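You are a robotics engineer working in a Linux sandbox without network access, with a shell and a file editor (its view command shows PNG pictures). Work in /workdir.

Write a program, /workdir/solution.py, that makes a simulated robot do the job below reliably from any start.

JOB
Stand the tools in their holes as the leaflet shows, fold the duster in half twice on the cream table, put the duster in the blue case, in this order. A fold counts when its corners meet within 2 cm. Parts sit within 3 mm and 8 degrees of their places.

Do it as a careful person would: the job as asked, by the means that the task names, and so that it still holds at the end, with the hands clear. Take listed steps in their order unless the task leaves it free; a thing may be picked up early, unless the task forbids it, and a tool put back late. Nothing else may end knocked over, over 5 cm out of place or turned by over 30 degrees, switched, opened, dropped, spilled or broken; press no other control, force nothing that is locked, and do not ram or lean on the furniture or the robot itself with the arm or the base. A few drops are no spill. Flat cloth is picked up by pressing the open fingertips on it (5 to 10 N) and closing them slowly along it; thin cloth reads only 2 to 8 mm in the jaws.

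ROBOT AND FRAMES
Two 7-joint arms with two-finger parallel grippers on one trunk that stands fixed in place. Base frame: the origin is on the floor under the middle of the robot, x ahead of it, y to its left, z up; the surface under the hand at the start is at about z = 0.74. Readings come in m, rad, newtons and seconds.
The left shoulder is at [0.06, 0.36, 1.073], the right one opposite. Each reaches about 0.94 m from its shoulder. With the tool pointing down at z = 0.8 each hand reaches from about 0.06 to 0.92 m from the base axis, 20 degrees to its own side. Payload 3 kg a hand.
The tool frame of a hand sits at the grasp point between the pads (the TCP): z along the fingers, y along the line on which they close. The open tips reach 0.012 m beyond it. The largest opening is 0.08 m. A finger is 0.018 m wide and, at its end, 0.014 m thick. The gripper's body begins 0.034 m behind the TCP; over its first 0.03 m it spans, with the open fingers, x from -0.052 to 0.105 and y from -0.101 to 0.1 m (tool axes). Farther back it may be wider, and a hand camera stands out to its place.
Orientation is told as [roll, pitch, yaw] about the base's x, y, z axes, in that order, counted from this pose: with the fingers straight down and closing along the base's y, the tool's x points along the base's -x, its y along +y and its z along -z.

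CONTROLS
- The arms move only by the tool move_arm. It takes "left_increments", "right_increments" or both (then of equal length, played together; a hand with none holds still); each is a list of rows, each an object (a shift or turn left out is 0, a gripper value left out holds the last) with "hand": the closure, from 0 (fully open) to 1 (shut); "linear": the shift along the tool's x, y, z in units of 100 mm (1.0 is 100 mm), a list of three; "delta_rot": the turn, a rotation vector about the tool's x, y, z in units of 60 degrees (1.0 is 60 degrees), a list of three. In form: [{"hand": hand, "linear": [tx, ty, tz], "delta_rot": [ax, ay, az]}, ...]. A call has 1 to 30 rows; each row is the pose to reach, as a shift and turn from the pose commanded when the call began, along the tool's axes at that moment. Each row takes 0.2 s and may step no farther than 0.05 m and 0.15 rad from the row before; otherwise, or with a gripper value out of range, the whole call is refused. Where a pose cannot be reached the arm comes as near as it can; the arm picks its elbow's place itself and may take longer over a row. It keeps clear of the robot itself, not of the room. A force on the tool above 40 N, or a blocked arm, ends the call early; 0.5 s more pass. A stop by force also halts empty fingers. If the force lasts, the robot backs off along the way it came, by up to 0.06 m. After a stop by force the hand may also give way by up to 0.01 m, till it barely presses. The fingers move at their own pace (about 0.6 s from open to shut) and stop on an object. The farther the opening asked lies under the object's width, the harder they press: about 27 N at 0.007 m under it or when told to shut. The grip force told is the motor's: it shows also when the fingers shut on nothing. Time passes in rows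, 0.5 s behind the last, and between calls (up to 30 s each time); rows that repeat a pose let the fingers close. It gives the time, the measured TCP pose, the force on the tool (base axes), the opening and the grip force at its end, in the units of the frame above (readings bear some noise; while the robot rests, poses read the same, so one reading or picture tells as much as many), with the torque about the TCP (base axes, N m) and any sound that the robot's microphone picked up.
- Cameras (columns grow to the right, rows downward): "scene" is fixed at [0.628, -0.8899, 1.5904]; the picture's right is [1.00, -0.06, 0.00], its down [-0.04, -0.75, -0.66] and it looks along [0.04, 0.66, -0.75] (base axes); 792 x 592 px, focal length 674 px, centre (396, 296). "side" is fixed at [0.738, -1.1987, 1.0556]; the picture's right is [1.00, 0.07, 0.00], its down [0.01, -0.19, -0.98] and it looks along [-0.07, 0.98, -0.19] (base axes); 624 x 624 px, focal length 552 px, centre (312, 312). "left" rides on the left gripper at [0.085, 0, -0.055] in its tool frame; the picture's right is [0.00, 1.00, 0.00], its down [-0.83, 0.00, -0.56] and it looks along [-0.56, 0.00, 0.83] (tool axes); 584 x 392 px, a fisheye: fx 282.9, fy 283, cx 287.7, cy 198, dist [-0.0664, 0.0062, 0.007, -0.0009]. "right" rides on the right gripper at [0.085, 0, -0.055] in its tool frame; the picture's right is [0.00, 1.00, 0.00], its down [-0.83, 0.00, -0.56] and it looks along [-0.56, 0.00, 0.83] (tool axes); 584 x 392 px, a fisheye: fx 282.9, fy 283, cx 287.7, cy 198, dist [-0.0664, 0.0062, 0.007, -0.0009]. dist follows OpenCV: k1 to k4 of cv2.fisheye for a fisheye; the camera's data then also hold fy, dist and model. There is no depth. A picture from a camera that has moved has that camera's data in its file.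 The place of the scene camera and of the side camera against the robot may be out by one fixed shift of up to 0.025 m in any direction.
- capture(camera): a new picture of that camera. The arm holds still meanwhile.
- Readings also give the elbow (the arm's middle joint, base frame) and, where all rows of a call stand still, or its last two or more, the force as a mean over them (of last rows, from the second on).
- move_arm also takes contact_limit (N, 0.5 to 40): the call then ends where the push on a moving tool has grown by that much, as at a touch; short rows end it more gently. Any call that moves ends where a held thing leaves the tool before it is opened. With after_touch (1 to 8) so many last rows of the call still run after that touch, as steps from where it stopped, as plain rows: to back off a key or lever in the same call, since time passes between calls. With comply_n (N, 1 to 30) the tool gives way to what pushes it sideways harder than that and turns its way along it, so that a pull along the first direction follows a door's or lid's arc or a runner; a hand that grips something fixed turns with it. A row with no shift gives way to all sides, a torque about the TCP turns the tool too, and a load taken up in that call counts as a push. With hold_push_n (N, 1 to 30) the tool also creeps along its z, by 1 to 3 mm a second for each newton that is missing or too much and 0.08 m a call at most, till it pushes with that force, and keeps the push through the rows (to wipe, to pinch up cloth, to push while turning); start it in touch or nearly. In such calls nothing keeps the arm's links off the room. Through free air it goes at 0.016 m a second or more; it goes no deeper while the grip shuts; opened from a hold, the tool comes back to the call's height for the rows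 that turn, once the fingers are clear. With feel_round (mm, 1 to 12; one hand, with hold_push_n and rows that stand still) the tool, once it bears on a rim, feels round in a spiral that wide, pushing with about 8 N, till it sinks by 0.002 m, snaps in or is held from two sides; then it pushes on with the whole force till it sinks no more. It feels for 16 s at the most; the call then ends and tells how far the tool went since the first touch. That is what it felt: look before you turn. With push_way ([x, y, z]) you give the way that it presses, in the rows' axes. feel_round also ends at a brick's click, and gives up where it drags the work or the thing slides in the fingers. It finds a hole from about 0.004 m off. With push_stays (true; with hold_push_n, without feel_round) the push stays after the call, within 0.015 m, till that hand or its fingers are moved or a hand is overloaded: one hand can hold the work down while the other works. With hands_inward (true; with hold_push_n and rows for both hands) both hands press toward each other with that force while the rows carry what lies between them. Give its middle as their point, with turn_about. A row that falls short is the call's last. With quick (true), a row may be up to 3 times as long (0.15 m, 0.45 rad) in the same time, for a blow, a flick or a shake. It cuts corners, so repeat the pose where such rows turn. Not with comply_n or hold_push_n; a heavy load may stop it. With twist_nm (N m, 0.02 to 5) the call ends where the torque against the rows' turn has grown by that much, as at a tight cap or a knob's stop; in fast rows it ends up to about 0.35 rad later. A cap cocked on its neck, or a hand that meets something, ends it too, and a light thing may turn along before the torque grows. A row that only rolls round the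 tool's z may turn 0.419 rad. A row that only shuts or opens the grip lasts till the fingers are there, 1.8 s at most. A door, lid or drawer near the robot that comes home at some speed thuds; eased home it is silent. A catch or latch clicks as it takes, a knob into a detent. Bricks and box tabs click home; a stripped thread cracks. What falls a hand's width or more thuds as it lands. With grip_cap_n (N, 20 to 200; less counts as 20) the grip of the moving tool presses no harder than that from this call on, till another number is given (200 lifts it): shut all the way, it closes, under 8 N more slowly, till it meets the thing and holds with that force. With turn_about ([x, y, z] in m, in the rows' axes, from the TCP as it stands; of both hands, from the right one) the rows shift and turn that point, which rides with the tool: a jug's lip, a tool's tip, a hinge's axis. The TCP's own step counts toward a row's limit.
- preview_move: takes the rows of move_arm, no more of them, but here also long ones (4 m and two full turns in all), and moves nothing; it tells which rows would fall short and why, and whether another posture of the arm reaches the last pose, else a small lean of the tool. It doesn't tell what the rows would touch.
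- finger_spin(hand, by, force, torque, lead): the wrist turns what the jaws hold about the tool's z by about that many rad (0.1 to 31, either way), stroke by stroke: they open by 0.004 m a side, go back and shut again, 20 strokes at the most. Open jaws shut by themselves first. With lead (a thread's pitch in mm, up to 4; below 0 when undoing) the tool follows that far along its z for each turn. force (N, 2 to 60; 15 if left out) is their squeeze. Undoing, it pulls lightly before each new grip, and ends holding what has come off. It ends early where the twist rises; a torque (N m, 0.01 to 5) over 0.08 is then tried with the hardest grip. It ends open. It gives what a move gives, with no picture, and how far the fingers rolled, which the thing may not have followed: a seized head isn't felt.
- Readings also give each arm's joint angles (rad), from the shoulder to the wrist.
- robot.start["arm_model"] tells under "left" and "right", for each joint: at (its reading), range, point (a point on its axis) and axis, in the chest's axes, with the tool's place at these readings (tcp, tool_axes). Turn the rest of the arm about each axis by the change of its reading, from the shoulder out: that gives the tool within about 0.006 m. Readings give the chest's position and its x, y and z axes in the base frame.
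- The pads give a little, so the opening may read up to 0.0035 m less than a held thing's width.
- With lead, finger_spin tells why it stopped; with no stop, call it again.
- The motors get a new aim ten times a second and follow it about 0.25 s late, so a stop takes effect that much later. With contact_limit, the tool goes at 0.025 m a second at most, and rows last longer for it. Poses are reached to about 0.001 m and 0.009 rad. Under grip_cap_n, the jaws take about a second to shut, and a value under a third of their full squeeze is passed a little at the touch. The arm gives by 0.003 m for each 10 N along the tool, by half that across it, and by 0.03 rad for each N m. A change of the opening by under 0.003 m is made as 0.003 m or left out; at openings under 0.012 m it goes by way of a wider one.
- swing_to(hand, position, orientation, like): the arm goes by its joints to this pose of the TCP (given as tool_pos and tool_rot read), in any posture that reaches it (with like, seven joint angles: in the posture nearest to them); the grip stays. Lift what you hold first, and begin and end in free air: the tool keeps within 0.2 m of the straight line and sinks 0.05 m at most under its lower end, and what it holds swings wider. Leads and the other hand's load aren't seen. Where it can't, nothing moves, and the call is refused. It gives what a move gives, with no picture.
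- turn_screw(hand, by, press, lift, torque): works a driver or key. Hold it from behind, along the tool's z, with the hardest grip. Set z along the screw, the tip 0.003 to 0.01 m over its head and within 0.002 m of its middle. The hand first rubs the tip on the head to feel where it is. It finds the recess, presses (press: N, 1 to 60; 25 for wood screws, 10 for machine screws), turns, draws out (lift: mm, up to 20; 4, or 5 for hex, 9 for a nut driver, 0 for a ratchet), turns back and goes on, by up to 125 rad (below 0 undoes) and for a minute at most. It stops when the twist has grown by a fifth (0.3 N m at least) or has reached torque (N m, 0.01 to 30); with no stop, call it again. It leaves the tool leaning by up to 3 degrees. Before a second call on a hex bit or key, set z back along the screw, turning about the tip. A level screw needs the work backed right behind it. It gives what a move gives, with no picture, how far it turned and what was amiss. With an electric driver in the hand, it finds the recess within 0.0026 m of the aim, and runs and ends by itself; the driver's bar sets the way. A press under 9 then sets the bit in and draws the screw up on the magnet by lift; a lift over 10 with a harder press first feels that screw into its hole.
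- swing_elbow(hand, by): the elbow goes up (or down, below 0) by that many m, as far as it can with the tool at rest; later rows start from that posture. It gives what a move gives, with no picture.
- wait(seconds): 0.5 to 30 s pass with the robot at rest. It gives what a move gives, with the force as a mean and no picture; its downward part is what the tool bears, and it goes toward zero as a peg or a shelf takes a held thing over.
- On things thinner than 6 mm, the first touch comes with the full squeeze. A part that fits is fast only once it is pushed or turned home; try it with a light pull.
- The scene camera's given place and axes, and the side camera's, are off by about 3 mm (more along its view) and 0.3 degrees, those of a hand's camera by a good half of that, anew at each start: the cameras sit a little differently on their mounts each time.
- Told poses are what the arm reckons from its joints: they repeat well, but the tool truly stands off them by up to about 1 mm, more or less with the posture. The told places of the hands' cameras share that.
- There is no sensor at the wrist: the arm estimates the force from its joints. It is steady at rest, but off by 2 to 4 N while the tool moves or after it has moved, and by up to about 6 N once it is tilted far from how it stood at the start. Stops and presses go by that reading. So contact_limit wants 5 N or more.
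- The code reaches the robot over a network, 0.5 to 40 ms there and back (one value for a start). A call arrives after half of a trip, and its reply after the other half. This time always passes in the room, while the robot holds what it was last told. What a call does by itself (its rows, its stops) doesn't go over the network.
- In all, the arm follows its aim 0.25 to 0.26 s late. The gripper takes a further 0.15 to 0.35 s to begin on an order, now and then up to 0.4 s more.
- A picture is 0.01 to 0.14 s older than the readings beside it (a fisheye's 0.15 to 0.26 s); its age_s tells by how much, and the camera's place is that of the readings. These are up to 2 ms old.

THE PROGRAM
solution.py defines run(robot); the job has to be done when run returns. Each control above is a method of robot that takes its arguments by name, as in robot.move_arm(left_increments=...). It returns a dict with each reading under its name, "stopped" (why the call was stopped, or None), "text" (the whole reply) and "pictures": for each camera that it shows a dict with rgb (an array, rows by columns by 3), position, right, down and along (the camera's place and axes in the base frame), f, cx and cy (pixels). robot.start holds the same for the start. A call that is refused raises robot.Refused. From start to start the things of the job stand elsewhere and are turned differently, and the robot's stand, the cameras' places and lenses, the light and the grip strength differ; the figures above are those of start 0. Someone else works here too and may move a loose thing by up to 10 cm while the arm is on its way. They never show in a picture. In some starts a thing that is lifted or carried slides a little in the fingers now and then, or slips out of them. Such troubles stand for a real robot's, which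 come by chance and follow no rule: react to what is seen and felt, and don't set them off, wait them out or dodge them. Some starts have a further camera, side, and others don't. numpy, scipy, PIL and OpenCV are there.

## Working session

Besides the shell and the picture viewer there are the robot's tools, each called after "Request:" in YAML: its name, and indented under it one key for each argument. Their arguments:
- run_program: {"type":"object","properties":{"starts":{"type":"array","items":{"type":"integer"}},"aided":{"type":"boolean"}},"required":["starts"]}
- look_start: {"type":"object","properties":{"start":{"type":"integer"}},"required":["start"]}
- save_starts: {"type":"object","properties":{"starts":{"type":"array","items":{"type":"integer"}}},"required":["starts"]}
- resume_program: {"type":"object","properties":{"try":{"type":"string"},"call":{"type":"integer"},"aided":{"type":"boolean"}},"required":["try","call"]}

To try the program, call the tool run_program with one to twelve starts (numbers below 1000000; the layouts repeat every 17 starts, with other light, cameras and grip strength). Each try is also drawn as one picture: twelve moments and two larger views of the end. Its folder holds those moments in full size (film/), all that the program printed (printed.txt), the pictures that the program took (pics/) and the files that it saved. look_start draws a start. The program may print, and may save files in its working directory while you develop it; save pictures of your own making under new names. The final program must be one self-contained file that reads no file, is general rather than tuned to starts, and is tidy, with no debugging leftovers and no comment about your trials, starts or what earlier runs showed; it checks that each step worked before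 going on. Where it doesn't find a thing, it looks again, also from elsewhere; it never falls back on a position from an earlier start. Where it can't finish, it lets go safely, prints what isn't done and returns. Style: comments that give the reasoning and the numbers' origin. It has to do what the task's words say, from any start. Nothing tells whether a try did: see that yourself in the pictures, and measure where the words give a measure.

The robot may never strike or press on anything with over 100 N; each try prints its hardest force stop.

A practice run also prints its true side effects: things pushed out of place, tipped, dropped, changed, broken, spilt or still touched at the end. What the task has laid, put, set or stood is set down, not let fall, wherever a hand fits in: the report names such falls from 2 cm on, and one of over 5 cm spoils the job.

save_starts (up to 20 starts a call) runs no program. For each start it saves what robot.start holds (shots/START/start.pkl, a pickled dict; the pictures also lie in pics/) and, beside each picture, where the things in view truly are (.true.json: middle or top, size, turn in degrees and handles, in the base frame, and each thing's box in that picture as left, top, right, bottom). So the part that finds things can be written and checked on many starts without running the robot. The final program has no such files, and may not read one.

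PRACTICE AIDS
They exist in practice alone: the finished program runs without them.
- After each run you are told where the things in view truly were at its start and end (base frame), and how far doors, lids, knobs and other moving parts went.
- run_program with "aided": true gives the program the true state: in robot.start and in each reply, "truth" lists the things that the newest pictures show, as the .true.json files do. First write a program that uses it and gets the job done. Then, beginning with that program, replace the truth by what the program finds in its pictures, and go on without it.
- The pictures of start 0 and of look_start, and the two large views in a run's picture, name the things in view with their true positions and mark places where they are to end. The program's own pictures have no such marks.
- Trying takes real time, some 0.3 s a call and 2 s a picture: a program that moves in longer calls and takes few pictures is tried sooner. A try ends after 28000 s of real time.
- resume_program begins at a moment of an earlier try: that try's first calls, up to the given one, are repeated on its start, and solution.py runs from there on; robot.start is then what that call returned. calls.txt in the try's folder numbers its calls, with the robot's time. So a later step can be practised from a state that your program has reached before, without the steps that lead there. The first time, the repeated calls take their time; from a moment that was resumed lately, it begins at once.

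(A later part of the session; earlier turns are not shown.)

View /workdir/runs/082_start216/film.png

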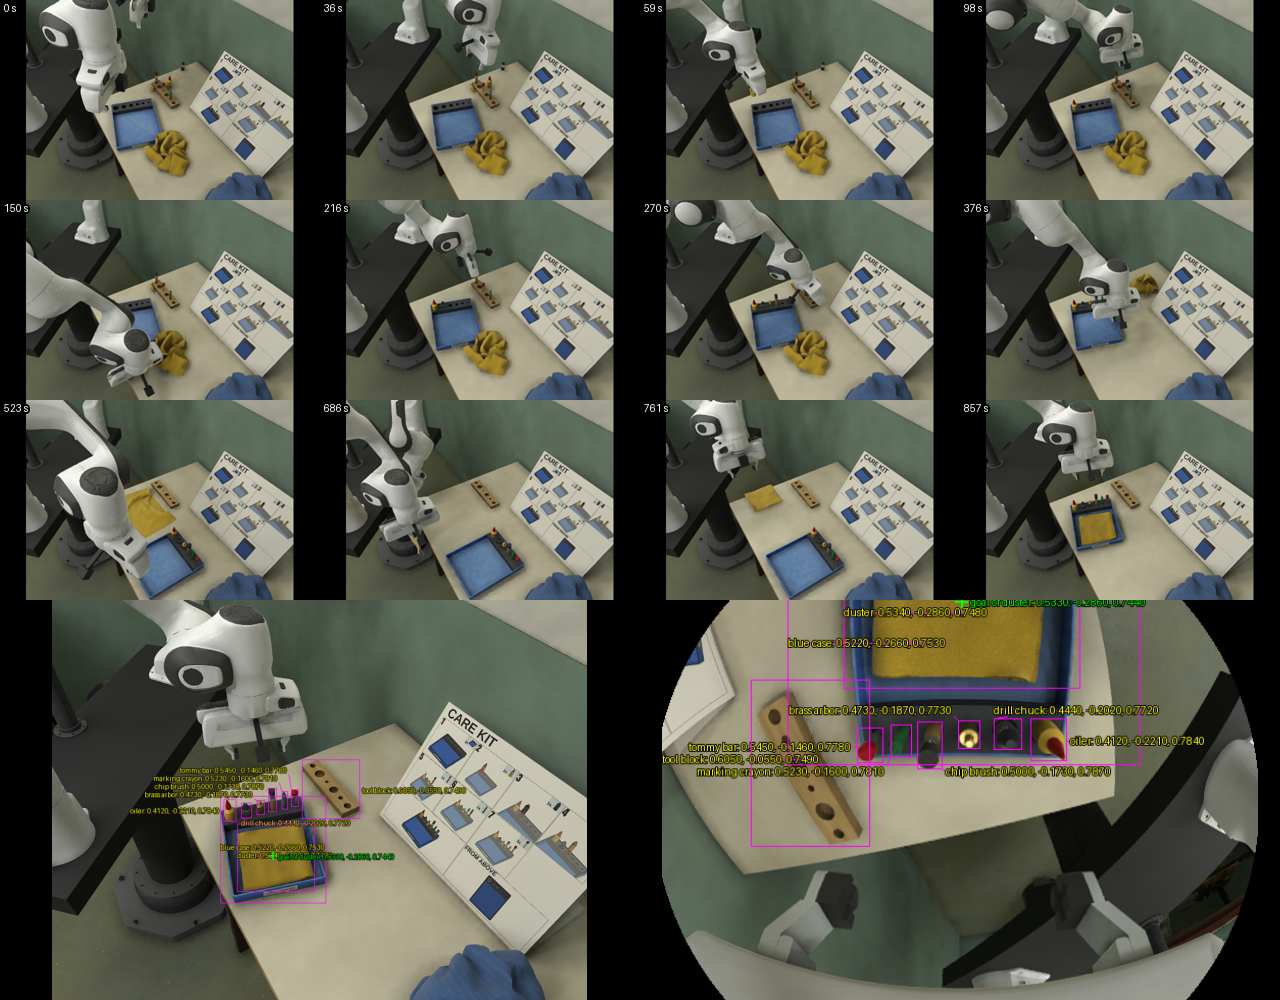

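```bash
cd /workdir && cmp solution.py dev/final_082.py && echo "same as final_082" && python3 -m py_compile solution.py && echo compiles && wc -l solution.py && grep -nE "open\(|pickle|truth|np\.load|imread|imwrite|DEV" solution.py | head; ls -d runs/082* ; for d in runs/082*; do [ -f $d/solution.py ] && cmp -s $d/solution.py solution.py && echo "$d same"; done
```

```text
same as final_082
compiles
2218 solution.py
runs/082_start208
runs/082_start209
runs/082_start210
runs/082_start211
runs/082_start212
runs/082_start213
runs/082_start214
runs/082_start215
runs/082_start216
runs/082_start217
runs/082_start218
runs/082_start219
runs/082_start208 same
runs/082_start209 same
runs/082_start210 same
runs/082_start211 same
runs/082_start212 same
runs/082_start213 same
runs/082_start214 same
runs/082_start215 same
runs/082_start216 same
runs/082_start217 same
runs/082_start218 same
runs/082_start219 same
```

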